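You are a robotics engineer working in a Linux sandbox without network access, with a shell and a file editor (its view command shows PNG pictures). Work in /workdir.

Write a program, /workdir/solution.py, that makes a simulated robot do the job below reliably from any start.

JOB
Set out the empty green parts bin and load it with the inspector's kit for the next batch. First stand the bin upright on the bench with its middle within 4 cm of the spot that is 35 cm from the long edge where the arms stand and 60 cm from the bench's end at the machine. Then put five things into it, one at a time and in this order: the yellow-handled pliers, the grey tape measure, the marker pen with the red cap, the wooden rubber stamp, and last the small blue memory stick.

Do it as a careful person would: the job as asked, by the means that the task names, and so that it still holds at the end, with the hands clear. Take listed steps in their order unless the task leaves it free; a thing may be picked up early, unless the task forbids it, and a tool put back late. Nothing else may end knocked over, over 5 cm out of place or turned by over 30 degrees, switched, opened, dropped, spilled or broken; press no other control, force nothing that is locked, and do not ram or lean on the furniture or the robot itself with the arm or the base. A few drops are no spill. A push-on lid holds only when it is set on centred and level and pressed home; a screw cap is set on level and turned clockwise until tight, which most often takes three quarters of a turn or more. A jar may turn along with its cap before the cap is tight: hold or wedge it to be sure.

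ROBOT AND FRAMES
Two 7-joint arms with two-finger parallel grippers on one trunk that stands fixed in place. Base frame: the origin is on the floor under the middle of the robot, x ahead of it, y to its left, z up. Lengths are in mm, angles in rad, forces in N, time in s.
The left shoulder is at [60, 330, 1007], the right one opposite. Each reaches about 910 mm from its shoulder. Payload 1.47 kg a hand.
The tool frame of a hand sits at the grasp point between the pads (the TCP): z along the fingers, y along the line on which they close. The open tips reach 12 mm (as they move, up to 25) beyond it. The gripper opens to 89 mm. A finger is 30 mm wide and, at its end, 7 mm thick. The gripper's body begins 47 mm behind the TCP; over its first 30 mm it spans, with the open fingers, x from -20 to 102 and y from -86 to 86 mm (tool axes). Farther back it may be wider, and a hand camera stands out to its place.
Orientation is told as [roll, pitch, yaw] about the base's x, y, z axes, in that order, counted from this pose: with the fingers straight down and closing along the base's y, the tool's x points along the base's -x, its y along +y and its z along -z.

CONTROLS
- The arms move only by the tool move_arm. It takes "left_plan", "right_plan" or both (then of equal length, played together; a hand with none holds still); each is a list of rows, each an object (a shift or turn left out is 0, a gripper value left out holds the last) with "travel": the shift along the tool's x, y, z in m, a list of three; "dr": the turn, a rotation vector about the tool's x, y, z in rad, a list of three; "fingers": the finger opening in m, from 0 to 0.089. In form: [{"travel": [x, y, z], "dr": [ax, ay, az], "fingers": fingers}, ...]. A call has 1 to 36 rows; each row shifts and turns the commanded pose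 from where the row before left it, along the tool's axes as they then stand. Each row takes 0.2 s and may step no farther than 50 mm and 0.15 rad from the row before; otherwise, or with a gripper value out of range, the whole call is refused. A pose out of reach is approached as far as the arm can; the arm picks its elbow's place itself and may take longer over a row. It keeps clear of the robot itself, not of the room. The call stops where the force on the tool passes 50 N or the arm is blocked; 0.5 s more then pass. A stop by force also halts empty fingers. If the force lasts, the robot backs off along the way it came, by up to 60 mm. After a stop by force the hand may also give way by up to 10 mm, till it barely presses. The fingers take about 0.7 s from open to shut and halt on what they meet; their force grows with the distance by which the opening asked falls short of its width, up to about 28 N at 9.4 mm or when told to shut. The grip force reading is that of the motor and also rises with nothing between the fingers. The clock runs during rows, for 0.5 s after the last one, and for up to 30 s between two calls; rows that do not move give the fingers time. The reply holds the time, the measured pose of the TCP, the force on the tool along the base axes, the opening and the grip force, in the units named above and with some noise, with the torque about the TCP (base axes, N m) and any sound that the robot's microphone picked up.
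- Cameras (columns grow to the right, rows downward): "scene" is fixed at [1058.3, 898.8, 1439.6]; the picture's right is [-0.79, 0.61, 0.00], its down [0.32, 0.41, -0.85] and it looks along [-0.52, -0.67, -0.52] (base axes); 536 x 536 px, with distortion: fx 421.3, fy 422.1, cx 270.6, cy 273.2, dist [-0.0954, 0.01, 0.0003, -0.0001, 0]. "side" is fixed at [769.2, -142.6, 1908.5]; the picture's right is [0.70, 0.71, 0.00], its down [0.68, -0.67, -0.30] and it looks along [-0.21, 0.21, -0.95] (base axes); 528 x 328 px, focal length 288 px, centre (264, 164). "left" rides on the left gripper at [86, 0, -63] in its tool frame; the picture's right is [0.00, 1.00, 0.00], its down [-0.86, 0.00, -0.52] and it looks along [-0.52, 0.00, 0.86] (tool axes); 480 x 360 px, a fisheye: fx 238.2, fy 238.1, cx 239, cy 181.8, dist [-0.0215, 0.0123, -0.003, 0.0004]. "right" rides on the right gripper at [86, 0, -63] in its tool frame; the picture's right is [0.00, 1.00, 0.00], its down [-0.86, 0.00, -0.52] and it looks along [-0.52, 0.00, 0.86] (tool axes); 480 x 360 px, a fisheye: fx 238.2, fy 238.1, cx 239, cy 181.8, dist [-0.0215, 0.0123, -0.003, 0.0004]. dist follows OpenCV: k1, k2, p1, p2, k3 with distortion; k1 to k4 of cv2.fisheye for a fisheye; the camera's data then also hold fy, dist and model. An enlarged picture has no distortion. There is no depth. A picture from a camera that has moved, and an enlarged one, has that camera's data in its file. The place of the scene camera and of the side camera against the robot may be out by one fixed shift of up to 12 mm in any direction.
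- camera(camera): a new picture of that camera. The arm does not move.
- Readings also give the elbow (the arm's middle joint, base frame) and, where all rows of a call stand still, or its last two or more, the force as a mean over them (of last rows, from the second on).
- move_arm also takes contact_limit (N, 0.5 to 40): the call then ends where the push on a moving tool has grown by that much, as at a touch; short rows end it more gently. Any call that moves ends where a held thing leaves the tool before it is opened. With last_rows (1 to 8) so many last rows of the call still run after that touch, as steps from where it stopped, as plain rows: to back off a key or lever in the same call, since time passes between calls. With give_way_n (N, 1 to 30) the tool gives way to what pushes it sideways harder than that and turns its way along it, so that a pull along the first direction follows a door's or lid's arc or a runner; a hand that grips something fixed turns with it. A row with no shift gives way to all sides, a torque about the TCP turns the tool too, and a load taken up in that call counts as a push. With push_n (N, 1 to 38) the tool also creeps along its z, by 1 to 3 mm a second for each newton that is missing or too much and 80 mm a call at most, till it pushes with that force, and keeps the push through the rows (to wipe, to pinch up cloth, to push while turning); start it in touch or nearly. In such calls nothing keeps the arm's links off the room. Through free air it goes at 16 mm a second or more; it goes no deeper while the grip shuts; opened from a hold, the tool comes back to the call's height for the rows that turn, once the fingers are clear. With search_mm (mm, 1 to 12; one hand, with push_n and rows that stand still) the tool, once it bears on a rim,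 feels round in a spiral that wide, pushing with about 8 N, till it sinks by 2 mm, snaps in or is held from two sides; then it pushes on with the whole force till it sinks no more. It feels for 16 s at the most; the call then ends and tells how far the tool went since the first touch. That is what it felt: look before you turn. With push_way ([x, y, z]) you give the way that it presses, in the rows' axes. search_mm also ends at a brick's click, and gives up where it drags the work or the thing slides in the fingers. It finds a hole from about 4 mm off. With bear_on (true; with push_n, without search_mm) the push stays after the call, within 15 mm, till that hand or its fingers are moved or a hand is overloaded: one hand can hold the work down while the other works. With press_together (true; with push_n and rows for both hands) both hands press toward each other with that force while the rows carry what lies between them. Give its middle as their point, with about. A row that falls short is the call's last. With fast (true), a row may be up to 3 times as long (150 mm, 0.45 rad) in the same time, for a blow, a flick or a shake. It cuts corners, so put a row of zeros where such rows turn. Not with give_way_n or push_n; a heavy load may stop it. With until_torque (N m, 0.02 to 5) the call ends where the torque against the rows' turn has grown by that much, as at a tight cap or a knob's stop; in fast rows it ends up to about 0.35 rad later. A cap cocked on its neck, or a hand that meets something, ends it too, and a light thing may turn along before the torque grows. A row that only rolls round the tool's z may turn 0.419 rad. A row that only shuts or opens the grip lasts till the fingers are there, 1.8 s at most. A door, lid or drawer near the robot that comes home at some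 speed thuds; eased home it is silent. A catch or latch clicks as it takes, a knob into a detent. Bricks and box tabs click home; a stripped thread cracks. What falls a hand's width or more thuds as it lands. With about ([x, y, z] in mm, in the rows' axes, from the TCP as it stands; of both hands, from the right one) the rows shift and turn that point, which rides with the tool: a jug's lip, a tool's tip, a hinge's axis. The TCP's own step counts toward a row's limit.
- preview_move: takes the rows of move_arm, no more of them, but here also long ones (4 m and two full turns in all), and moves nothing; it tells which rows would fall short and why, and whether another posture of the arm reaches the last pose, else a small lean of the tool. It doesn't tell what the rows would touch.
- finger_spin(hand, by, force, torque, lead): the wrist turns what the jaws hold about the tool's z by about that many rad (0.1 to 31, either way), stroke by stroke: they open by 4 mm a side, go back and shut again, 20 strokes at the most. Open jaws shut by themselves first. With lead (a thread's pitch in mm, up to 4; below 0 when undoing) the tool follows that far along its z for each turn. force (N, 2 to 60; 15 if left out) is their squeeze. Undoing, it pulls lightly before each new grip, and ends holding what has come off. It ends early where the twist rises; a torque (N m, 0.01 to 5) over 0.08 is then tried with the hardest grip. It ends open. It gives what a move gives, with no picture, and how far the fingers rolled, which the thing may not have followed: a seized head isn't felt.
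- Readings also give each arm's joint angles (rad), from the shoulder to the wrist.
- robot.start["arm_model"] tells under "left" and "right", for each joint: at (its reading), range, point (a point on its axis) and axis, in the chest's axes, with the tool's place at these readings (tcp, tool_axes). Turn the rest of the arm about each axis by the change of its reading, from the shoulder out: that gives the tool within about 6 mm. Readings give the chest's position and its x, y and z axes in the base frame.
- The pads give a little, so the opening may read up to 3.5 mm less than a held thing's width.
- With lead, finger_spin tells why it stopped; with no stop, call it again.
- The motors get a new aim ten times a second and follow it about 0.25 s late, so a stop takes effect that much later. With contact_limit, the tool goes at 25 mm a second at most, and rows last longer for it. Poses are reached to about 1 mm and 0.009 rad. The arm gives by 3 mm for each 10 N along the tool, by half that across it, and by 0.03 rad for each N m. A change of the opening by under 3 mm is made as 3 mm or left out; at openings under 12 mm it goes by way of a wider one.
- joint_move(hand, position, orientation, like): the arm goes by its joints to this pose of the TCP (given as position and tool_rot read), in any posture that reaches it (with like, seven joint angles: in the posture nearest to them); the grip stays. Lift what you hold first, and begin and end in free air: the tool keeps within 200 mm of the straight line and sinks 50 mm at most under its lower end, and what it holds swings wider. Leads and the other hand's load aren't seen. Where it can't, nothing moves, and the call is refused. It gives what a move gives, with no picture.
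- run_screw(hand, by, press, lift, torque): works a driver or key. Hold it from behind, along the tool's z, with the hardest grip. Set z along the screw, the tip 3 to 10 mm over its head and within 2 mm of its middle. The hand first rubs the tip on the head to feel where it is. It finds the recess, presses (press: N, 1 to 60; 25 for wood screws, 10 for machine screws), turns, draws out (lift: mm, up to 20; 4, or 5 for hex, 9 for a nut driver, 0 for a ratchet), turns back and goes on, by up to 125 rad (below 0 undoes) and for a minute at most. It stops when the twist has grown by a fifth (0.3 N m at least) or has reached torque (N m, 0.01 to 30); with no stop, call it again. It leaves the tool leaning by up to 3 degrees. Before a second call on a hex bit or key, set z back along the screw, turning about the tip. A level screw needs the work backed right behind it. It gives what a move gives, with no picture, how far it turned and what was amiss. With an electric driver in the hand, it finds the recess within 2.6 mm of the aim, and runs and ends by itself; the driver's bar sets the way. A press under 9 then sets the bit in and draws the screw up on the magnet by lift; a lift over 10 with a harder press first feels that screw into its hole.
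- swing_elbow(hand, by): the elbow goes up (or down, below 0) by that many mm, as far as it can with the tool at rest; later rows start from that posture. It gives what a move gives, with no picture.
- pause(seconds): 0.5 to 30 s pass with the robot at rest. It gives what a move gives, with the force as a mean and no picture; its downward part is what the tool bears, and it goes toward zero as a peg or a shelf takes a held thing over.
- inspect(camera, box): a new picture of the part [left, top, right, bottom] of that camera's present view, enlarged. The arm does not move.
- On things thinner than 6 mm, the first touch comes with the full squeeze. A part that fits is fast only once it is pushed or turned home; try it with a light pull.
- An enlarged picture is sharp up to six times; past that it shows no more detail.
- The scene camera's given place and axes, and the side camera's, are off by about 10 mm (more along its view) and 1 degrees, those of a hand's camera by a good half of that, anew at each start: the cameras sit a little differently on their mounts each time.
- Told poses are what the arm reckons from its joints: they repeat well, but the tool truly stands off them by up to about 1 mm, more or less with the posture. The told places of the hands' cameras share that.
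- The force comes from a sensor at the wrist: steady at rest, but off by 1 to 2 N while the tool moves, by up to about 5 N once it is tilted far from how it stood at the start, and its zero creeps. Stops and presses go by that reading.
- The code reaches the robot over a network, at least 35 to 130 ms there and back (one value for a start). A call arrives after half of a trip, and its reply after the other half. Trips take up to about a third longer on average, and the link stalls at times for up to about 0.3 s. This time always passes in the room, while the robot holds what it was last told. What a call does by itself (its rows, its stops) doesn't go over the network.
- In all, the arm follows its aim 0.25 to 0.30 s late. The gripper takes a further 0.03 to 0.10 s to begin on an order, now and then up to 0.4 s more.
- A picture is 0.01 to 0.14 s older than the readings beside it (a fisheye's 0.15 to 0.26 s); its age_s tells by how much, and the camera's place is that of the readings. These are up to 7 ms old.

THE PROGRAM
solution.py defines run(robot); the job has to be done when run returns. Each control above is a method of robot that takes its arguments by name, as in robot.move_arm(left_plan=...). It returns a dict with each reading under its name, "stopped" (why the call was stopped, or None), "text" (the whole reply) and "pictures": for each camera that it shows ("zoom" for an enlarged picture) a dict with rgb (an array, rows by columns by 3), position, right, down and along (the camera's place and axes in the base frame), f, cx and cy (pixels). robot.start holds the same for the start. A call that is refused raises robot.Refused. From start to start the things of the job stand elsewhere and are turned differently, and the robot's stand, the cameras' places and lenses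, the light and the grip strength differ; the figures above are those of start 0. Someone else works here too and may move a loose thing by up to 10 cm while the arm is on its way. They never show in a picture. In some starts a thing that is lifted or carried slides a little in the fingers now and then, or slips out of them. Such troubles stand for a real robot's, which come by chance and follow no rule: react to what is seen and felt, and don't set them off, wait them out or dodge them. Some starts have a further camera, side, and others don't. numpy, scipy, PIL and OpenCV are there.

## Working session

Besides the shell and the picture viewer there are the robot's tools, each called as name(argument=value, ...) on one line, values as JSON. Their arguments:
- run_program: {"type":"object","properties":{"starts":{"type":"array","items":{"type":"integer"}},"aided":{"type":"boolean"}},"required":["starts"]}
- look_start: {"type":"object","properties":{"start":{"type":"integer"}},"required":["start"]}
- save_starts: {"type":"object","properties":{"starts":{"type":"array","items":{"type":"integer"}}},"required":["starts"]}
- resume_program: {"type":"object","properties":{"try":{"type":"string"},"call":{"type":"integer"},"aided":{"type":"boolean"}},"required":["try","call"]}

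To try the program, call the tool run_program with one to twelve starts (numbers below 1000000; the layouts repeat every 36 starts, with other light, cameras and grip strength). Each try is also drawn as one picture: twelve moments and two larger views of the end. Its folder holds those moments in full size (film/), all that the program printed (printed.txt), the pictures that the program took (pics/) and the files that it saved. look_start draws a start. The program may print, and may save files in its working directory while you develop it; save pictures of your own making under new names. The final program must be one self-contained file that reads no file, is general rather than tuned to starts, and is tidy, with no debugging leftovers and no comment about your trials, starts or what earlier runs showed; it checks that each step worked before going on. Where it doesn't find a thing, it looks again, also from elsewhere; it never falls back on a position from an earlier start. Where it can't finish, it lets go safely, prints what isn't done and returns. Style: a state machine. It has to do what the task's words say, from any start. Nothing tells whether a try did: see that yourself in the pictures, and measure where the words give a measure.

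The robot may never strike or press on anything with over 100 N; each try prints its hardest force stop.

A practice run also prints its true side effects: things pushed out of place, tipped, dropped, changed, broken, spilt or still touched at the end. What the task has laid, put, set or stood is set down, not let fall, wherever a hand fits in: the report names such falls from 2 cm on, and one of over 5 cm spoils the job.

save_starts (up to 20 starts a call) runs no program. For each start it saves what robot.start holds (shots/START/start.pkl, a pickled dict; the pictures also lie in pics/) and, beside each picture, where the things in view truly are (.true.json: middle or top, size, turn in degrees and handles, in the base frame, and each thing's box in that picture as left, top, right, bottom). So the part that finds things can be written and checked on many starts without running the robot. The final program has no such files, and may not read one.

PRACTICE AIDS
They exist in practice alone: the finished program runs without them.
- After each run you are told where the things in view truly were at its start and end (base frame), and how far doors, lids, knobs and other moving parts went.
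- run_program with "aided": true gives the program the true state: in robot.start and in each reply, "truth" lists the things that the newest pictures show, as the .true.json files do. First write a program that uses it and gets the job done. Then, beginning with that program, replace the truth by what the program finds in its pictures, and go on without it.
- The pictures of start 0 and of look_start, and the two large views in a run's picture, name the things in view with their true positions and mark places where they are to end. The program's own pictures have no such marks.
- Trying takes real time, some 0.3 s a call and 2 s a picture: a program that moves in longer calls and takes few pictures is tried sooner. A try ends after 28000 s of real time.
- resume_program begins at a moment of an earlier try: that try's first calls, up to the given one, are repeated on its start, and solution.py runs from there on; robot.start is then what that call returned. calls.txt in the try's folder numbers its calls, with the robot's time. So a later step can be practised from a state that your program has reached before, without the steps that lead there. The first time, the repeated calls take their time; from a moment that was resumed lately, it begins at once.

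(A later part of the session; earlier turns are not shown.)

```bash
cd /workdir/dev; cat brief.sh build.sh drop.py plan1.py trace.py truth.py; ls ../runs/022_start2; cat ../runs/022_start2/trace.txt | cut -c1-220 | head -150
```

```text
# brief.sh run-prefix : the unusual lines of each trace
for d in /workdir/runs/$1*; do echo "== $(basename $d)"; grep -E "BAD|DOUBT|NOT |stop |slipped|REFUSED|SOUND|->CHECK|DIVERT|divert|GIVE|Not fin|hidden|approach->PLAN|Traceback|finish| 0\.[0-6][0-9] \(rival|let go at \[.* [1-9][0-9]\.[0-9]*\]|posture.*[0-9]{3}.*#|cost [1-9][0-9]\.| f[1-9] " $d/trace.txt | grep -v "survey->CHECK.*doubted set()" | cut -c1-${2:-170}; done
#!/bin/bash
cd /workdir/dev
python - $@ <<'P'
import sys,glob
parts=['10_geometry','20_vision','25_world','22_survey','30_planner','40_arms','50_eyes','60_job']
txt='\n\n'.join(open(f'src/{p}.py').read() for p in parts)
for extra in sys.argv[1:]:
    txt+='\n'+open(extra).read()
open('../solution.py','w').write(txt)
P
python -m py_compile ../solution.py && wc -l ../solution.py
import json,os
_DROPS={}
def _drop():
    br=Arms.bring; ar=Arm.arrive; st={}
    def bring(self,carry,stops):
        key=(_sh(carry.thing.name),'rest' if not carry.final else 'in' if carry.into_bin and len(stops)==1 else 'way')
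        st['f']=_DROPS[key].pop(0) if _DROPS.get(key) else None
        return br(self,carry,stops)
    def arrive(self,path,*a):
        f=st.pop('f',None)
        if f is None: return ar(self,path,*a)
        self.move(list(path)[:max(1,round(f*len(path)))],*a); c=_JOB[0].carry; B=_JOB[0].world.things[BIN]; p=self.tool@c.hold
        print('   DROP at',f,'bin frame',np.round(place(np.linalg.inv(B.pose),p[None,:3,3])[0,:2]),'h',round(place(p,c.thing.form.points)[:,2].min()-720))
        self.open_to(self.width+8); self.open_to(0); return False
    Arms.bring=bring; Arm.arrive=arrive
_drop()
_run2=run
def run(robot):
    rng=np.random.default_rng(int(abs(robot.start['left_position'][0]*1000+robot.start['right_position'][1]*10)))
    exec(_DROPPLAN); _run2(robot)
_DROPPLAN='''
_DROPS.update({('pliers','in'):[rng.uniform(.1,.6)],('measure','way'):[rng.uniform(.3,1)],('pen','way'):[rng.uniform(.3,1)],('stamp','way'):[rng.uniform(.3,1)],('stick','way'):[rng.uniform(.3,1)]})
'''
import builtins,pickle,time,traceback
_CLK=[0,0]; _TRUTH={}; _FRESH=[]; _JOB=[None]
def print(*a,**k):
    with open('trace.txt','a') as f: builtins.print(*a,file=f)
    if str(a[0]).startswith(('Not ','The ','Traceback')): builtins.print(*a)
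def _sh(n): return n.split()[-1]
def _fi(t): return FORMS[t.name].index(t.form)
def _err(th):
    t=_TRUTH.get(th.name)
    if not t or th.name not in _FRESH: return ''
    tr=truth_thing(t); d=th.centre-tr.centre; a=wrap(th.yaw-tr.yaw)
    if th.name in(TAPE,STAMP,STICK): a=wrap(2*a)/2
    if th.name==STICK: d=min((d,d-13*level(tr.yaw)),key=np.linalg.norm)
    return f"err({d[0]:.1f},{d[1]:.1f},{np.degrees(a):.0f}) tilt{t['tilt']}"+(' BAD' if np.hypot(*d[:2])>7 or abs(a)>.15 else '')
def _trace():
    for n in ('survey','plan','approach','grasp','transport','set_down','check','divert','give_up','finish'):
        f=getattr(Job,n)
        def g(self,f=f,n=n):
            _JOB[0]=self; t0=time.process_time(); r=f(self); c=self.carry; x=''
            if n=='survey' and self.world.bench:
                w=self.world; x=f"top {w.bench.top:.1f} spot {np.round(w.bench.spot,1)} yaw {w.bench.yaw:.4f} clutter {len(w.clutter)} doubted {w.doubted}\n"+'\n'.join(f"   {_sh(k)} f{_fi(t)} {np.round(t.centre)} {np.degrees(t.yaw):.0f} {_err(t)}" for k,t in w.things.items())
                x+='\n   mounts '+str({k:np.round(v*[1,1,1,1e3,1e3,1e3],1) for k,v in self.eyes.mounts.items()})
            if c is not None:
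                a=self.arm
                if n in('plan','divert') and r in(State.APPROACH,State.CARRY): x=f"{_sh(c.thing.name)} f{_fi(c.thing)} {c.side} w{c.grip.width} final={c.final} cost {c.cost:.1f} from {np.round(c.thing.centre)} to {np.round(c.end[:3,3])}"
                if n=='grasp': x=f"width {a.width} off {np.round(a.tool[:3,3]-c.pick[:3,3],1)}"
                if n=='transport' and r is not State.SET_DOWN: x=f"width {a.width} off {np.round(a.tool[:3,3]-c.put[:3,3],1)}"
            if r is State.CHECK and n=='plan': x=str(self.world.doubted)
            if n=='finish' and self.world.bench and BIN in self.world.things: x=f"bin {np.round(self.world.things[BIN].centre,1)} spot {np.round(self.world.bench.spot,1)} loaded {len(self.world.loaded)}"
            if x or (n,r.name) not in(('approach','GRASP'),('check','PLAN'),('transport','SET_DOWN'),('set_down','CHECK')): print(f"[{_CLK[0]:.0f}s #{_CLK[1]}] {n}->{r.name} {x} cpu{time.process_time()-t0:.0f}")
            return r
        setattr(Job,n,g)
    rd=Arm.read
    def read(self,reply):
        s=rd(self,reply); _CLK[0]=reply['clock']; self.last=reply
        with open('joints.txt','a') as f: builtins.print(_CLK[1],self.side,np.round(self.tool[:3,3]),'spin %.2f'%lean_and_spin(self.side,self.tool)[1],'lean',np.round(lean_and_spin(self.side,self.tool)[0],2),reply[self.side+'_joint angles'],file=f)
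        if s and 'changed by as m' not in s: print('   stop',self.side,np.round(self.tool[:3,3],1),s[:90],reply[self.side+'_ft_force'])
        if 'ound' in reply['text']: print('   SOUND',[l for l in reply['text'].splitlines() if 'ound' in l])
        return s
    Arm.read=read
    lg=Job.let_go
    def let_go(self):
        print('   let go at',np.round(self.arm.tool[:3,3]-self.carry.put[:3,3],1),'w',self.arm.width); return lg(self)
    Job.let_go=let_go
    ar=Arm.arrive
    def arrive(self,path,*a):
        ok=ar(self,path,*a)
        if not ok: print('   NOT ARRIVED',np.round(path[-1][:3,3]),np.round(self.tool[:3,3]),self.joints)
        return ok
    Arm.arrive=arrive
    te=Arm.take_easy_posture
    def take(self,end):
        j=self.joints; te(self,end); print('   posture',self.side,j,'->',self.joints,np.round(self.tool[:3,3]))
    Arm.take_easy_posture=take
    pc=Arm.picture
    def picture(self):
        pic,tool,width=pc(self); j=_JOB[0]; w=j.world; st=[f.name for f in traceback.extract_stack()]
        tag=next((t for t in('survey','bin_has_moved','look_down','locate','approach') if t in st),'?')
        rec=dict(tag=tag,side=self.side,pic=pic,truth=dict(_TRUTH),fresh=list(_FRESH),tool=tool,width=width,call=_CLK[1],name=j.carry.thing.name if j.carry else None,hold=j.carry.hold if j.holding else None,
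                 believed={k:(_fi(t),t.pose) for k,t in w.things.items()},loaded=set(w.loaded),doubted=set(w.doubted),casts=dict(j.eyes.casts),mounts=dict(j.eyes.mounts),bench=w.bench and (w.bench.top,w.bench.corner,w.bench.yaw))
        with open('log.pkl','ab') as f: pickle.dump(rec,f)
        _N[0]+=1
        return pic,tool,width
    Arm.picture=picture
    global find
    fd=find
    def find(*a,**k):
        r=fd(*a,**k); _RES[:]=r; return r
    rc=Eyes.recognise
    def recognise(self,name,view):
        b=self.world.things.get(name); th=rc(self,name,view); R=sorted(_RES,key=lambda r:-r[0])
        if th:
            rival=[s for s,t in R if np.linalg.norm(t.centre-th.centre)>25]; sc=next(s for s,t in R if t is th)
            print(f"   see{_N[0]-1} {_sh(name)} f{_fi(th)} {sc:.2f} (rival {max(rival,default=0):.2f}) {np.round(th.centre)}"+(f" moved {np.linalg.norm(th.centre-b.centre):.1f} {abs(wrap(th.yaw-b.yaw)):.2f}" if b else ''),'in' if self.world.in_bin(name) else '',_err(th))
        else: print(f"   see{_N[0]-1} {_sh(name)} NOT SEEN",[(round(s,2),_fi(t),np.round(t.centre)) for s,t in R[:2]],_TRUTH.get(name,{}).get('centre'))
        return th
    Eyes.recognise=recognise
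    hm=Eyes.has_moved
    def has_moved(self,thing,view,others):
        r=hm(self,thing,view,others)
        if r: sc,th=fitted(thing,[view],others); print(f"   see{_N[0]-1} DOUBT {_sh(thing.name)} {sc:.2f} {np.round(th.centre-thing.centre)} {wrap(th.yaw-thing.yaw):.2f}",_err(thing))
        return r
    Eyes.has_moved=has_moved
_N=[0]; _RES=[]; _trace()
class _Count:
    def __init__(s,r): s._r=r
    def __getattr__(s,k):
        v=getattr(s._r,k)
        if callable(v) and k!='Refused':
            def f(*a,**kw):
                _CLK[1]+=1
                try: r=v(*a,**kw)
                except Exception as e: print('   REFUSED',k,e); raise
                if k=='camera' and 'truth' in r:
                    _TRUTH.update({t['name']:t for t in r['truth']}); _FRESH[:]=[t['name'] for t in r['truth']]
                return r
            return f
        return v
_run=run
def run(robot): _run(_Count(robot))
np.set_printoptions(suppress=True,linewidth=200)
def truth_thing(t,top=720.):
    m=FORMS[t["name"]][int(t["name"] in(STICK,STAMP,TAPE) and 75<t["tilt"]<105)]; yaw=np.radians(t['yaw']+(90 if t['name']==BIN else 0))
    c=np.array(t['centre'],float)
    if t['name']==PLIERS: c=c+level(yaw+np.pi/2)*8*(1 if t['tilt']<90 else -1)
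    if t['name']==STICK: c=c-level(yaw)*6.5
    return Thing(m,m.resting(c[0],c[1],yaw,top))
def truth_bench(t):
    return Bench(720.,np.array([t['top'][0]-160-350,t['top'][1]-85-600,720.]),0.)
def truth_world(n):
    import json,glob
    w=World()
    for f in sorted(glob.glob(f'/workdir/shots/{n}/pics/*.true.json')):
        for t in json.load(open(f))['things']:
            if t['name']=='robot bench': w.bench=truth_bench(t)
            elif t['name'] in FORMS: w.things[t['name']]=truth_thing(t)
    w.choose_loader(); return w
calls.txt
film
film.png
joints.txt
log.pkl
pics
printed.txt
solution.py
trace.txt
   posture left [1.515, -0.702, -0.771, 1.895, -0.476, 1.768, -2.365] -> [-0.124, 0.253, 0.031, 1.196, -0.009, 1.695, 0.003] [ 588.  383. 1150.]
   posture right [1.012, -0.382, -0.34, 1.894, -0.124, 1.609, -2.45] -> [-0.103, 0.255, 0.005, 1.192, -0.003, 1.698, 0.003] [ 588. -383. 1150.]
[58s #31] survey->CHECK top 717.5 spot [839.2  46.7 717.5] yaw 0.0021 clutter 12 doubted set()
   bin f0 [787. 336. 780.] -92 err(-1.4,3.8,-0) tilt0
   pliers f0 [653.  44. 725.] 71 err(-0.8,0.7,-0) tilt1
   measure f0 [ 787. -143.  751.] 79 err(1.1,0.5,-0) tilt1
   pen f0 [ 681. -244.  726.] -33 err(2.4,0.1,1) tilt0
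   stamp f0 [551. 195. 756.] -151 err(-1.3,0.9,1) tilt0
   stick f0 [709. -99. 722.] 180 err(2.0,0.5,-0) tilt0
   mounts {'left': array([-5.2, -9.6, -3.3,  9.7,  4.4, -4.5]), 'right': array([ -2. ,  -2.8, -10.8,   7.2,  13.3,  -4.9])} cpu64
[58s #31] plan->APPROACH pliers f0 left w50 final=False cost 3.2 from [653.  44. 725.] to [596.  30. 725.] cpu3
   see8 pliers f0 0.86 (rival 0.57) [651.  45. 725.] moved 1.5 0.00  err(-2.2,1.0,0) tilt1
[115s #43] grasp->CARRY width 53.2 off [-0.  -1.   1.9] cpu0
   stop left [640.7  35.8 772.1] stopped in row 5 (left hand): the held thing left the tool; the commanded pose is now the  [0.3, 0.4, -0.1]
   NOT ARRIVED [595.  39. 772.] [641.  36. 772.] [0.356, 0.853, 0.162, 1.367, -0.161, 0.932, 1.447]
The pliers slipped out of the fingers.
[122s #46] transport->CHECK width 0.0 off [ 46.2  -3.6 129.7] cpu0
   see9 pliers f0 0.89 (rival 0.61) [650.  41. 725.] moved 3.9 0.30  err(0.2,1.8,1) tilt1
[128s #50] plan->APPROACH pliers f0 left w50 final=False cost 3.1 from [650.  41. 725.] to [594.  23. 725.] cpu3
   see10 pliers f0 0.86 (rival 0.60) [648.  40. 725.] moved 2.6 0.00  err(-2.0,0.5,1) tilt1
[150s #60] grasp->CARRY width 53.2 off [ 0.3 -0.2  2.4] cpu0
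   let go at [0.1 0.3 2.6] w 53.2
   see11 pliers f0 0.88 (rival 0.62) [594.  24. 725.] moved 0.8 0.01  err(-1.3,2.5,-0) tilt1
[173s #72] plan->APPROACH stick f0 left w18 final=False cost 2.7 from [709. -99. 722.] to [ 568. -158.  722.] cpu5
   see12 stick f0 0.96 (rival 0.00) [705. -98. 722.] moved 4.0 0.01  err(-1.8,1.8,1) tilt0
[197s #84] grasp->CARRY width 18.0 off [-0.2  0.3  1.3] cpu0
   let go at [ 0.4 -0.5  0.6] w 18.0
   see13 stick f0 0.94 (rival 0.00) [ 568. -159.  722.] moved 1.3 0.02  err(-0.7,1.7,0) tilt0
[219s #95] plan->APPROACH bin f0 left w3.0 final=True cost 3.9 from [787. 336. 780.] to [814.  35. 780.] cpu0
   see14 bin f0 0.88 (rival 0.42) [786. 330. 780.] moved 6.2 0.01  err(-2.4,-2.3,-0) tilt0
[238s #106] grasp->CARRY width 3.1 off [0.8 0.5 1.6] cpu0
   let go at [-0.4  0.3  1. ] w 3.1
   see15 bin f0 0.94 (rival 0.74) [811.  35. 780.] moved 2.2 0.01  err(0.2,1.3,1) tilt0
[262s #118] plan->APPROACH pliers f0 right w50 final=True cost 2.8 from [594.  24. 725.] to [827.  46. 741.] cpu0
   see16 pliers f0 0.88 (rival 0.60) [594.  20. 725.] moved 3.9 0.00  err(-1.3,-1.5,-0) tilt1
[287s #131] grasp->CARRY width 49.9 off [-0.5 -0.3  1.5] cpu0
   DROP at 0.4795105984926311 bin frame [-109.   38.] h 173
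The pliers slipped out of the fingers.
[299s #136] transport->CHECK width 0.0 off [-125.2   -2.5  279.8] cpu0
   see17 pliers NOT SEEN [(np.float64(0.39), 0, array([786., 521., 725.])), (np.float64(0.37), 0, array([804., 518., 725.]))] [720.0, 38.0, 800.0]
   see18 pliers NOT SEEN [(np.float64(0.44), 0, array([784., 521., 725.])), (np.float64(0.42), 0, array([776., 524., 725.]))] [720.0, 38.0, 800.0]
   see24 pliers f0 0.43 (rival 0.33) [697.  30. 728.] moved 2.6 0.03 in err(-28.3,-1.5,9) tilt85 BAD
   see24 bin f0 0.87 (rival 0.45) [813.  37. 780.] moved 2.9 0.01  err(2.5,3.2,0) tilt0
The pliers fell into the bin, and the hand can't take it up there to set it down properly.
[353s #169] plan->PLAN  cpu0
[353s #169] plan->APPROACH measure f0 right w32 final=True cost 0.8 from [ 787. -143.  751.] to [761.  -9. 754.] cpu0
   see25 measure f0 0.99 (rival 0.21) [ 785. -146.  751.] moved 3.2 0.01  err(-1.1,-1.7,1) tilt1
   see25 DOUBT pliers 0.30 [-18.  18.   0.] -0.30 err(-26.2,1.6,9) tilt85 BAD
[360s #173] approach->PLAN  cpu0
[360s #173] plan->CHECK {'pliers'} cpu0
   see26 pliers NOT SEEN [(np.float64(0.34), 0, array([783., 516., 725.])), (np.float64(0.34), 0, array([817., 572., 725.]))] [720.0, 38.0, 800.0]
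   see27 pliers NOT SEEN [(np.float64(0.43), 0, array([977., 368., 725.])), (np.float64(0.42), 0, array([983., 365., 725.]))] [720.0, 38.0, 800.0]
   see33 pliers f0 0.44 (rival 0.31) [698.  31. 728.] moved 2.8 0.01 in err(-27.3,-1.0,9) tilt85 BAD
   see33 bin f0 0.88 (rival 0.45) [813.  37. 780.] moved 0.2 0.00  err(2.3,3.1,0) tilt0
[417s #207] plan->APPROACH measure f0 right w32 final=True cost 0.8 from [ 785. -146.  751.] to [760.  -9. 754.] cpu0
   see34 measure f0 0.97 (rival 0.26) [ 785. -146.  751.] moved 0.3 0.00  err(-0.9,-1.9,0) tilt1
   see34 DOUBT pliers 0.30 [-18.  20.   0.] -0.31 err(-27.4,-1.0,9) tilt85 BAD
[424s #211] approach->PLAN  cpu0
[424s #211] plan->CHECK {'pliers'} cpu0
   see35 pliers NOT SEEN [(np.float64(0.37), 0, array([783., 518., 725.])), (np.float64(0.36), 0, array([800., 516., 725.]))] [720.0, 38.0, 800.0]
   see36 pliers NOT SEEN [(np.float64(0.45), 0, array([784., 525., 725.])), (np.float64(0.45), 0, array([779., 530., 725.]))] [720.0, 38.0, 800.0]
   see42 pliers NOT SEEN [(np.float64(0.45), 0, array([695.,  28., 728.])), (np.float64(0.3), 0, array([814., 570., 725.]))] [720.0, 38.0, 800.0]
   see46 pliers NOT SEEN [(0.05, 0, array([697.,  31., 728.]))] [720.0, 38.0, 800.0]
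   see48 pliers NOT SEEN [(np.float64(0.26), 0, array([1038.,  389.,  725.])), (np.float64(0.26), 0, array([978., 364., 725.]))] [720.0, 38.0, 800.0]
   see52 pliers NOT SEEN [(np.float64(0.38), 0, array([785., 519., 725.])), (np.float64(0.37), 0, array([798., 517., 725.]))] [720.0, 38.0, 800.0]
   see53 pliers NOT SEEN [(np.float64(0.44), 0, array([1042.,  356.,  725.])), (np.float64(0.44), 0, array([980., 373., 725.]))] [720.0, 38.0, 800.0]
The pliers was left in the bin, but is hidden there.
[572s #289] plan->APPROACH measure f0 right w32 final=True cost 0.8 from [ 785. -146.  751.] to [760.  -9. 754.] cpu0
   see54 measure f0 0.96 (rival 0.27) [ 785. -145.  751.] moved 0.5 0.01  err(-1.1,-1.4,-0) tilt1
[594s #301] grasp->CARRY width 31.9 off [-0.4 -0.7  0.6] cpu0
   DROP at 0.884310550433351 bin frame [-194.   -1.] h 70
The tape measure slipped out of the fingers.
[609s #306] transport->CHECK width 0.0 off [-129.4  -20.7  169.4] cpu0
   posture right [0.93, 0.396, -1.035, 1.182, 0.34, 1.742, -0.208] -> [0.159, 0.253, 0.051, 1.194, -0.012, 1.698, 0.005] [ 579. -225. 1150.]
   see55 measure f0 0.44 (rival 0.59) [700.  37. 754.] moved 95.8 1.04 in err(54.3,75.8,57) tilt1 BAD
   see55 bin f0 0.72 (rival 0.52) [816.  37. 780.] moved 2.7 0.02  err(5.0,3.1,1) tilt0
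The tape measure fell into the bin, and the hand can't take it up there to set it down properly.
[620s #313] plan->PLAN  cpu0
[620s #313] plan->APPROACH pen f0 right w17 final=True cost 1.5 from [ 681. -244.  726.] to [834.  60. 733.] cpu0
   see56 pen f0 0.80 (rival 0.65) [ 680. -242.  726.] moved 2.4 0.02  err(1.4,2.2,-0) tilt0
[638s #323] grasp->CARRY width 16.8 off [-0.1  0.5  2.6] cpu0
   DROP at 0.8887930287354868 bin frame [-217.    1.] h 99
The marker pen slipped out of the fingers.
[651s #328] transport->CHECK width 0.0 off [-221.3 -101.8  195.6] cpu0
   see57 pen NOT SEEN [(np.float64(0.05), 0, array([616., -41., 726.]))] [341.0, 117.0, 8.0]
   see57 DOUBT measure 0.30 [-22.   9.   0.] -0.57 err(57.0,73.4,59) tilt1 BAD
   see58 pen NOT SEEN [(np.float64(0.05), 0, array([614., -45., 726.]))] [341.0, 117.0, 8.0]
   see58 DOUBT measure 0.47 [-31.  13.   0.] -0.33 err(57.0,73.4,59) tilt1 BAD
   posture right [-0.37, 0.319, 0.763, 1.189, -0.218, 1.714, 0.133] -> [0.164, 0.25, 0.047, 1.197, -0.012, 1.691, 0.007] [ 580. -224. 1150.]
   see64 pen NOT SEEN [(np.float64(0.42), 0, array([1017.,  369.,  726.])), (np.float64(0.29), 0, array([1021.,  380.,  726.]))] [341.0, 117.0, 8.0]
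   see72 pen NOT SEEN [(np.float64(0.05), 0, array([616., -41., 726.]))] [341.0, 117.0, 8.0]
   see72 DOUBT measure 0.16 [-1. 16.  0.] -0.13 err(57.0,73.4,59) tilt1 BAD
   see73 pen NOT SEEN [(np.float64(0.05), 0, array([614., -44., 726.]))] [341.0, 117.0, 8.0]
   see73 DOUBT measure 0.28 [-25.   6.   0.] 0.99 err(57.0,73.4,59) tilt1 BAD
[772s #398] check->GIVE_UP  cpu2
[772s #398] give_up->FINISH  cpu0
Not finished, since the marker pen can't be found. Not done: loading the marker pen, loading the rubber stamp, loading the memory stick.
[777s #400] finish->DONE bin [816.   37.1 780. ] spot [839.2  46.7 717.5] loaded 2 cpu0
```

```bash
cd /workdir/runs; ls | sed 's/_start.*//' | uniq -c | tr '\n' ' '; echo; for d in */; do n=$(grep -c "held thing left" $d/trace.txt 2>/dev/null); m=$(grep -c "slipped" $d/printed.txt 2>/dev/null); if [ "${n:-0}" != 0 ] || [ "${m:-0}" != 0 ]; then echo "$d natural=$n printed=$m $(grep -h slipped $d/printed.txt | tr '\n' ' ' | sed 's/slipped out of the fingers.//g;s/The //g')"; fi; done
```

```text
      1 003       1 004       1 005       1 006       1 007      12 008       1 009       2 010       8 011       1 012       2 013       6 014      12 015      12 016       1 017       6 018       1 019       1 020       4 021       8 022 
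008_start14/ natural=4 printed=4 pliers  pliers  pliers  pliers  
008_start19/ natural=1 printed=2 marker pen  marker pen  
008_start2/ natural=3 printed=3 pliers  memory stick  pliers  
008_start21/ natural=1 printed=1 pliers  
008_start25/ natural=4 printed=4 pliers  pliers  pliers  pliers  
008_start3/ natural=8 printed=8 pliers  pliers  pliers  pliers  pliers  pliers  pliers  pliers  
008_start32/ natural=3 printed=3 pliers  pliers  pliers  
009_start3/ natural=3 printed=0 
011_start38/ natural=1 printed=1 parts bin  
011_start57/ natural=1 printed=1 memory stick  
011_start70/ natural=2 printed=2 tape measure  memory stick  
013_start38/ natural=1 printed=1 parts bin  
013_start44/ natural=1 printed=1 parts bin  
014_start72/ natural=4 printed=4 tape measure  rubber stamp  rubber stamp  memory stick  
014_start74/ natural=2 printed=2 parts bin  marker pen  
014_start76/ natural=2 printed=2 pliers  parts bin  
015_start100/ natural=1 printed=1 tape measure  
015_start91/ natural=1 printed=1 pliers  
016_start100/ natural=4 printed=4 memory stick  memory stick  pliers  pliers  
016_start110/ natural=2 printed=2 pliers  marker pen  
016_start112/ natural=2 printed=2 marker pen  memory stick  
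016_start113/ natural=2 printed=2 parts bin  marker pen  
016_start115/ natural=1 printed=1 pliers  
016_start72/ natural=1 printed=1 marker pen  
017_start100/ natural=1 printed=1 tape measure  
018_start200/ natural= printed=1 rubber stamp  
018_start203/ natural= printed=3 pliers  tape measure  rubber stamp  
022_start14/ natural=0 printed=1 pliers  
022_start19/ natural=4 printed=9 pliers  parts bin  parts bin  tape measure  marker pen  marker pen  rubber stamp  memory stick  memory stick  
022_start2/ natural=1 printed=4 pliers  pliers  tape measure  marker pen  
022_start22/ natural=0 printed=5 pliers  tape measure  marker pen  rubber stamp  memory stick  
022_start3/ natural=0 printed=5 pliers  tape measure  marker pen  rubber stamp  memory stick  
022_start6/ natural=1 printed=5 pliers  tape measure  marker pen  rubber stamp  parts bin  
022_start7/ natural=0 printed=5 pliers  tape measure  marker pen  rubber stamp  memory stick  
022_start9/ natural=1 printed=2 pliers  pliers  
```

```bash
cd /workdir/dev; for s in 6 9 14; do echo "=== $s"; grep -vE "^   (posture|mounts)" ../runs/022_start$s/trace.txt | grep -A70 -m1 "DROP" | cut -c1-180; done | head -230
```

```text
=== 6
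   DROP at 0.1550251702141968 bin frame [-217.  -25.] h 114
The pliers slipped out of the fingers.
[210s #92] transport->CHECK width 0.0 off [-214.3  -84.7  201.9] cpu0
   see13 pliers f0 0.88 (rival 0.62) [ 627. -110.  729.] moved 16.2 0.04  err(0.9,2.0,-0) tilt1
[216s #96] plan->APPROACH pliers f0 right w50 final=True cost 2.8 from [ 627. -110.  729.] to [831.  -2. 745.] cpu0
   see14 pliers f0 0.94 (rival 0.61) [ 626. -112.  729.] moved 1.9 0.00  err(0.5,0.2,-0) tilt1
[234s #106] grasp->CARRY width 50.2 off [-0.5 -0.3 -2.3] cpu0
   let go at [-0.4  0.5 -3.2] w 49.8
   see16 pliers f0 0.95 (rival 0.61) [830.   3. 732.] moved 4.9 0.04 in err(-0.2,0.1,1) tilt1
   see16 bin f0 0.99 (rival 0.78) [813. -11. 784.] moved 1.0 0.00  err(-1.8,-1.3,0) tilt0
[262s #120] plan->APPROACH measure f0 right w32 final=True cost 0.8 from [ 837. -218.  755.] to [758. -55. 759.] cpu0
   see17 measure f0 0.99 (rival 0.11) [ 838. -218.  755.] moved 0.9 0.02  err(-0.0,-0.4,-1) tilt1
[281s #130] grasp->CARRY width 31.9 off [-0.   0.4  0. ] cpu0
   DROP at 0.6856548611460973 bin frame [-190.  -33.] h 63
The tape measure slipped out of the fingers.
[293s #135] transport->CHECK width 0.0 off [-115.2  -45.7  161.3] cpu0
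   see18 measure f0 1.00 (rival 0.04) [636. -92. 755.] moved 8.1 0.10  err(0.3,0.9,-0) tilt1
[298s #139] plan->APPROACH measure f0 right w32 final=True cost 0.8 from [636. -92. 755.] to [758. -55. 759.] cpu0
   see19 measure f0 0.97 (rival 0.32) [636. -92. 755.] moved 0.5 0.00  err(-0.1,0.6,0) tilt1
[314s #149] grasp->CARRY width 31.9 off [ 0.  -0.3  0.6] cpu0
   let go at [-0.2 -0.3  1.3] w 31.9
   see22 measure f0 0.89 (rival 0.72) [759. -55. 758.] moved 0.6 0.01 in err(0.7,0.0,1) tilt1
   see22 bin f0 1.01 (rival 0.00) [813. -11. 784.] moved 0.5 0.00  err(-2.3,-1.3,-0) tilt0
[341s #165] plan->APPROACH pen f0 right w17 final=True cost 2.0 from [ 591. -296.  731.] to [829.   9. 752.] cpu0
   see23 pen f0 0.90 (rival 0.69) [ 590. -297.  731.] moved 1.1 0.01  err(-1.0,0.8,-0) tilt0
[359s #175] grasp->CARRY width 16.7 off [ 0.2 -0.7 -2.1] cpu0
   DROP at 0.31502378705662615 bin frame [-282. -135.] h 52
The marker pen slipped out of the fingers.
[369s #180] transport->CHECK width 0.0 off [-254.2 -222.3  127.8] cpu0
   see24 pen f0 0.92 (rival 0.70) [ 577. -224.  731.] moved 5.4 0.04  err(0.4,1.9,-1) tilt18
[373s #184] plan->APPROACH pen f0 right w17 final=True cost 2.0 from [ 577. -224.  731.] to [829.   9. 752.] cpu0
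   NOT ARRIVED [ 579. -225. 1150.] [ 612. -216. 1010.] [0.045, 1.045, 1.009, 0.445, 2.244, -1.662, -2.92]
   see25 pen f0 0.90 (rival 0.69) [ 576. -225.  731.] moved 1.5 0.00  err(-0.7,0.9,-1) tilt18
[392s #197] grasp->CARRY width 16.7 off [ 0.3 -0.4 -2. ] cpu0
   NOT ARRIVED [814. -20. 868.] [648. -68. 879.] [-0.089, 1.239, 1.433, 1.185, 1.604, -1.237, -3.065]
[403s #204] transport->DIVERT width 16.7 off [-162.4  -62.9  101. ] cpu0
[403s #204] divert->CARRY pen f0 right w17 final=True cost 3.5 from [ 576. -225.  731.] to [830.   9. 752.] cpu0
   let go at [ 0.6 -0.2 -1.2] w 16.7
   see29 pen f0 0.90 (rival 0.68) [833.   9. 748.] moved 2.1 0.03 in err(-1.4,0.8,-0) tilt18
   see29 bin f0 0.98 (rival 0.79) [813. -11. 784.] moved 0.6 0.00  err(-1.7,-1.1,0) tilt0
[432s #221] plan->APPROACH stamp f0 right w32 final=True cost 0.8 from [531.  60. 761.] to [743.  -7. 764.] cpu0
   see30 stamp f0 0.98 (rival 0.00) [531.  59. 761.] moved 1.1 0.01  err(-0.3,-0.5,0) tilt0
[449s #231] grasp->CARRY width 31.2 off [-0.2  0.8  0.5] cpu0
   DROP at 0.8603584024945321 bin frame [-189.    1.] h 52
The rubber stamp slipped out of the fingers.
[461s #236] transport->CHECK width 0.0 off [-110.1  -59.7  148.6] cpu0
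   see31 stamp f1 0.88 (rival 0.40) [ 645. -144.  738.] moved 82.4 0.18  err(0.6,1.5,1) tilt89
[466s #240] plan->APPROACH bin f0 left w3.0 final=False cost 0.7 from [813. -11. 784.] to [799.   3. 784.] cpu8
   see32 bin f0 0.94 (rival 0.43) [816. -10. 784.] moved 2.8 0.01  err(0.8,0.2,0) tilt0
[496s #253] grasp->CARRY width 3.0 off [ 0.2  0.5 -0. ] cpu0
   let go at [-0.1  0.6  3.5] w 2.7
   see33 bin f0 0.98 (rival 0.76) [798.   2. 784.] moved 1.0 0.00  err(-1.5,-1.1,-0) tilt0
[516s #265] plan->APPROACH bin f0 right w3.0 final=False cost 0.5 from [798.   2. 784.] to [788.   3. 784.] cpu10
   see34 bin f0 0.97 (rival 0.40) [798.   2. 784.] moved 0.2 0.00  err(-1.5,-1.0,-0) tilt0
[548s #277] grasp->CARRY width 3.0 off [ 0.4  0.3 -0.4] cpu0
   let go at [-0.1  0.8  0.1] w 2.7
   see35 bin f0 0.99 (rival 0.00) [788.   5. 784.] moved 0.3 0.00  err(-1.8,-0.2,0) tilt0
[569s #289] plan->APPROACH bin f0 right w3.0 final=False cost 0.5 from [788.   5. 784.] to [788.   6. 784.] cpu9
   see36 bin f0 0.97 (rival 0.38) [788.   4. 784.] moved 0.6 0.00  err(-1.5,-0.7,0) tilt0
[594s #299] grasp->CARRY width 3.0 off [ 0.5 -0.2  0.1] cpu0
   let go at [0.4 0.8 1. ] w 2.7
   see37 bin f0 0.99 (rival 0.00) [789.   8. 784.] moved 0.4 0.00  err(-1.5,-0.0,0) tilt0
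[616s #311] plan->APPROACH bin f0 right w3.0 final=False cost 0.5 from [789.   8. 784.] to [789.  10. 784.] cpu9
   see38 bin f0 0.98 (rival 0.40) [788.   7. 784.] moved 0.7 0.00  err(-1.5,-0.7,0) tilt0
[641s #321] grasp->CARRY width 3.0 off [-0.1  0.2 -0.1] cpu0
   let go at [1.7 1.2 4.4] w 3.0
   see39 bin f0 0.99 (rival 0.03) [791.  10. 784.] moved 1.3 0.00  err(-1.3,-0.8,0) tilt0
[662s #333] plan->APPROACH bin f0 right w3.0 final=False cost 0.5 from [791.  10. 784.] to [786.  15. 784.] cpu10
   see40 bin f0 0.98 (rival 0.41) [791.  10. 784.] moved 0.5 0.00  err(-1.0,-1.2,0) tilt0
[688s #343] grasp->CARRY width 3.0 off [ 0.7 -0.3  0.1] cpu0
   let go at [0.3 0.5 1.3] w 2.7
=== 9
   DROP at 0.45412982148797154 bin frame [-171.   13.] h 162
The pliers slipped out of the fingers.
[240s #107] transport->CHECK width 0.0 off [-180.   -40.2  252.6] cpu0
   see15 pliers NOT SEEN [(np.float64(0.58), 1, array([673., -29., 731.])), (np.float64(0.57), 2, array([690., -20., 731.]))] [665.0, -21.0, 766.0]
   see15 DOUBT bin 0.76 [27.  4.  0.] -0.11 err(-18.8,-8.9,3) tilt0 BAD
   see16 pliers NOT SEEN [(np.float64(0.58), 1, array([673., -28., 731.])), (np.float64(0.56), 2, array([689., -21., 731.]))] [665.0, -21.0, 766.0]
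   see16 DOUBT bin 0.81 [22.  9.  0.] -0.04 err(-18.8,-8.9,3) tilt0 BAD
   see19 pliers f1 0.61 (rival 0.36) [669. -31. 731.] moved 28.6 0.01  err(-0.5,-3.4,-4) tilt30
   see19 DOUBT bin 0.93 [21.  8.  0.] -0.06 err(-18.8,-8.9,3) tilt0 BAD
[275s #128] plan->CHECK {'parts bin'} cpu0
   see20 bin f0 0.92 (rival 0.54) [832.  -5. 783.] moved 17.9 0.06  err(-2.7,-1.0,-0) tilt0
[280s #132] plan->APPROACH pliers f1 left w24 final=False cost 0.0 from [669. -31. 731.] to [669. -31. 731.] cpu0
   see21 pliers NOT SEEN [(np.float64(0.54), 3, array([669., -31., 728.])), (np.float64(0.49), 1, array([663., -36., 731.]))] [665.0, -21.0, 766.0]
[292s #138] approach->PLAN  cpu1
[292s #138] plan->CHECK {'pliers'} cpu0
   see22 pliers f1 0.67 (rival 0.52) [669. -31. 731.] moved 0.4 0.04  err(-0.8,-3.7,-6) tilt30
[298s #142] plan->APPROACH pliers f1 left w24 final=False cost 0.0 from [669. -31. 731.] to [669. -31. 731.] cpu0
   see23 pliers NOT SEEN [(np.float64(0.53), 1, array([662., -37., 731.])), (np.float64(0.49), 4, array([679., -26., 728.]))] [665.0, -21.0, 766.0]
[304s #146] approach->PLAN  cpu1
[304s #146] plan->CHECK {'pliers'} cpu0
   see24 pliers f1 0.67 (rival 0.46) [669. -32. 731.] moved 0.8 0.00  err(-0.3,-4.4,-6) tilt30
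[310s #150] plan->APPROACH pliers f1 left w24 final=False cost 0.0 from [669. -32. 731.] to [669. -32. 731.] cpu0
   see25 pliers NOT SEEN [(np.float64(0.49), 3, array([670., -29., 728.])), (np.float64(0.49), 1, array([664., -35., 731.]))] [665.0, -21.0, 766.0]
[316s #154] approach->PLAN  cpu1
[316s #154] plan->CHECK {'pliers'} cpu0
   see26 pliers f1 0.67 (rival 0.52) [669. -31. 731.] moved 0.8 0.00  err(-0.7,-3.8,-6) tilt30
[322s #158] plan->APPROACH pliers f1 left w24 final=False cost 0.0 from [669. -31. 731.] to [669. -31. 731.] cpu0
   see27 pliers NOT SEEN [(np.float64(0.54), 1, array([662., -37., 731.])), (np.float64(0.49), 3, array([671., -29., 728.]))] [665.0, -21.0, 766.0]
[328s #162] approach->PLAN  cpu1
[328s #162] plan->CHECK {'pliers'} cpu0
   see28 pliers f1 0.66 (rival 0.49) [669. -32. 731.] moved 0.3 0.01  err(-0.5,-3.9,-6) tilt30
[334s #166] plan->APPROACH pliers f1 left w24 final=False cost 0.0 from [669. -32. 731.] to [669. -32. 731.] cpu0
   see29 pliers NOT SEEN [(np.float64(0.52), 1, array([663., -37., 731.])), (np.float64(0.49), 3, array([670., -30., 728.]))] [665.0, -21.0, 766.0]
[340s #170] approach->PLAN  cpu1
[340s #170] plan->CHECK {'pliers'} cpu0
   see30 pliers f1 0.66 (rival 0.47) [669. -32. 731.] moved 0.2 0.00  err(-0.7,-3.8,-6) tilt30
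[346s #174] plan->APPROACH pliers f1 left w24 final=False cost 0.0 from [669. -32. 731.] to [669. -32. 731.] cpu0
   see31 pliers NOT SEEN [(np.float64(0.53), 1, array([663., -37., 731.])), (np.float64(0.5), 3, array([670., -30., 728.]))] [665.0, -21.0, 766.0]
[353s #178] approach->PLAN  cpu1
[353s #178] plan->CHECK {'pliers'} cpu0
   see32 pliers f1 0.66 (rival 0.51) [668. -32. 731.] moved 1.2 0.00  err(-1.5,-4.7,-5) tilt30
[358s #182] plan->GIVE_UP  cpu0
[358s #182] give_up->FINISH  cpu0
Not finished, since the parts bin took too many tries. Not done: standing the bin on its spot, loading the pliers, loading the tape measure, loading the marker pen, loading the rub
[364s #183] finish->DONE bin [832.3  -5.  783.1] spot [840.7   0.2 720.6] loaded 0 cpu0
=== 14
   DROP at 0.4938857067782111 bin frame [-132.   22.] h 167
The pliers slipped out of the fingers.
[247s #116] transport->CHECK width 0.0 off [-142.3  -26.6  265. ] cpu0
   see15 pliers f2 0.62 (rival 0.23) [682.   1. 729.] moved 11.4 0.00  err(1.0,-4.5,-10) tilt40 BAD
[252s #121] plan->APPROACH pliers f2 left w24 final=False cost 0.0 from [682.   1. 729.] to [682.   1. 729.] cpu0
   see16 pliers NOT SEEN [(np.float64(0.48), 5, array([682.,  -1., 726.])), (np.float64(0.47), 2, array([673.,  -3., 729.]))] [676.0, 11.0, 776.0]
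[265s #128] approach->PLAN  cpu1
[265s #128] plan->CHECK {'pliers'} cpu0
   see17 pliers f2 0.61 (rival 0.62) [684.   3. 729.] moved 2.5 0.04  err(2.3,-2.4,-8) tilt40
[271s #132] plan->APPROACH pliers f2 left w24 final=False cost 0.0 from [684.   3. 729.] to [684.   3. 729.] cpu0
   see18 pliers NOT SEEN [(np.float64(0.53), 5, array([680.,  -3., 726.])), (np.float64(0.47), 4, array([678.,  -1., 726.]))] [676.0, 11.0, 776.0]
[278s #136] approach->PLAN  cpu1
[278s #136] plan->CHECK {'pliers'} cpu0
   see19 pliers f2 0.62 (rival 0.49) [684.   2. 729.] moved 0.4 0.02  err(2.5,-2.8,-7) tilt40
[284s #140] plan->APPROACH pliers f2 left w24 final=False cost 0.0 from [684.   2. 729.] to [684.   2. 729.] cpu0
   see20 pliers NOT SEEN [(np.float64(0.52), 5, array([680.,  -3., 726.])), (np.float64(0.45), 2, array([673.,  -3., 729.]))] [676.0, 11.0, 776.0]
[290s #144] approach->PLAN  cpu1
[290s #144] plan->CHECK {'pliers'} cpu0
   see21 pliers f2 0.60 (rival 0.48) [684.   2. 729.] moved 0.3 0.00  err(2.2,-2.7,-7) tilt40
[297s #148] plan->APPROACH pliers f2 left w24 final=False cost 0.0 from [684.   2. 729.] to [684.   2. 729.] cpu0
   see22 pliers NOT SEEN [(np.float64(0.53), 5, array([680.,  -3., 726.])), (np.float64(0.43), 2, array([674.,  -3., 729.]))] [676.0, 11.0, 776.0]
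[304s #153] approach->PLAN  cpu1
[304s #153] plan->CHECK {'pliers'} cpu0
   see23 pliers f2 0.61 (rival 0.57) [684.   2. 729.] moved 0.5 0.01  err(2.3,-3.2,-6) tilt40
[310s #157] plan->APPROACH pliers f2 left w24 final=False cost 0.0 from [684.   2. 729.] to [684.   2. 729.] cpu0
   see24 pliers NOT SEEN [(np.float64(0.53), 5, array([680.,  -3., 726.])), (np.float64(0.49), 2, array([673.,  -4., 729.]))] [676.0, 11.0, 776.0]
[316s #161] approach->PLAN  cpu1
[316s #161] plan->CHECK {'pliers'} cpu0
   see25 pliers f2 0.61 (rival 0.46) [684.   2. 729.] moved 0.5 0.01  err(2.8,-3.0,-7) tilt40
[323s #165] plan->APPROACH pliers f2 left w24 final=False cost 0.0 from [684.   2. 729.] to [684.   2. 729.] cpu0
   see26 pliers NOT SEEN [(np.float64(0.5), 5, array([680.,  -3., 726.])), (np.float64(0.49), 2, array([674.,  -3., 729.]))] [676.0, 11.0, 776.0]
[329s #169] approach->PLAN  cpu1
[329s #169] plan->CHECK {'pliers'} cpu0
   see27 pliers f2 0.61 (rival 0.24) [684.   3. 729.] moved 0.7 0.01  err(2.6,-2.3,-7) tilt40
[335s #173] plan->GIVE_UP  cpu0
[335s #173] give_up->FINISH  cpu0
Not finished, since the pliers took too many tries. Not done: loading the pliers, loading the tape measure, loading the marker pen, loading the rubber stamp, loading the memory sti
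[340s #174] finish->DONE bin [818.6  35.9 780.8] spot [842.6  50.1 718.3] loaded 0 cpu0
```

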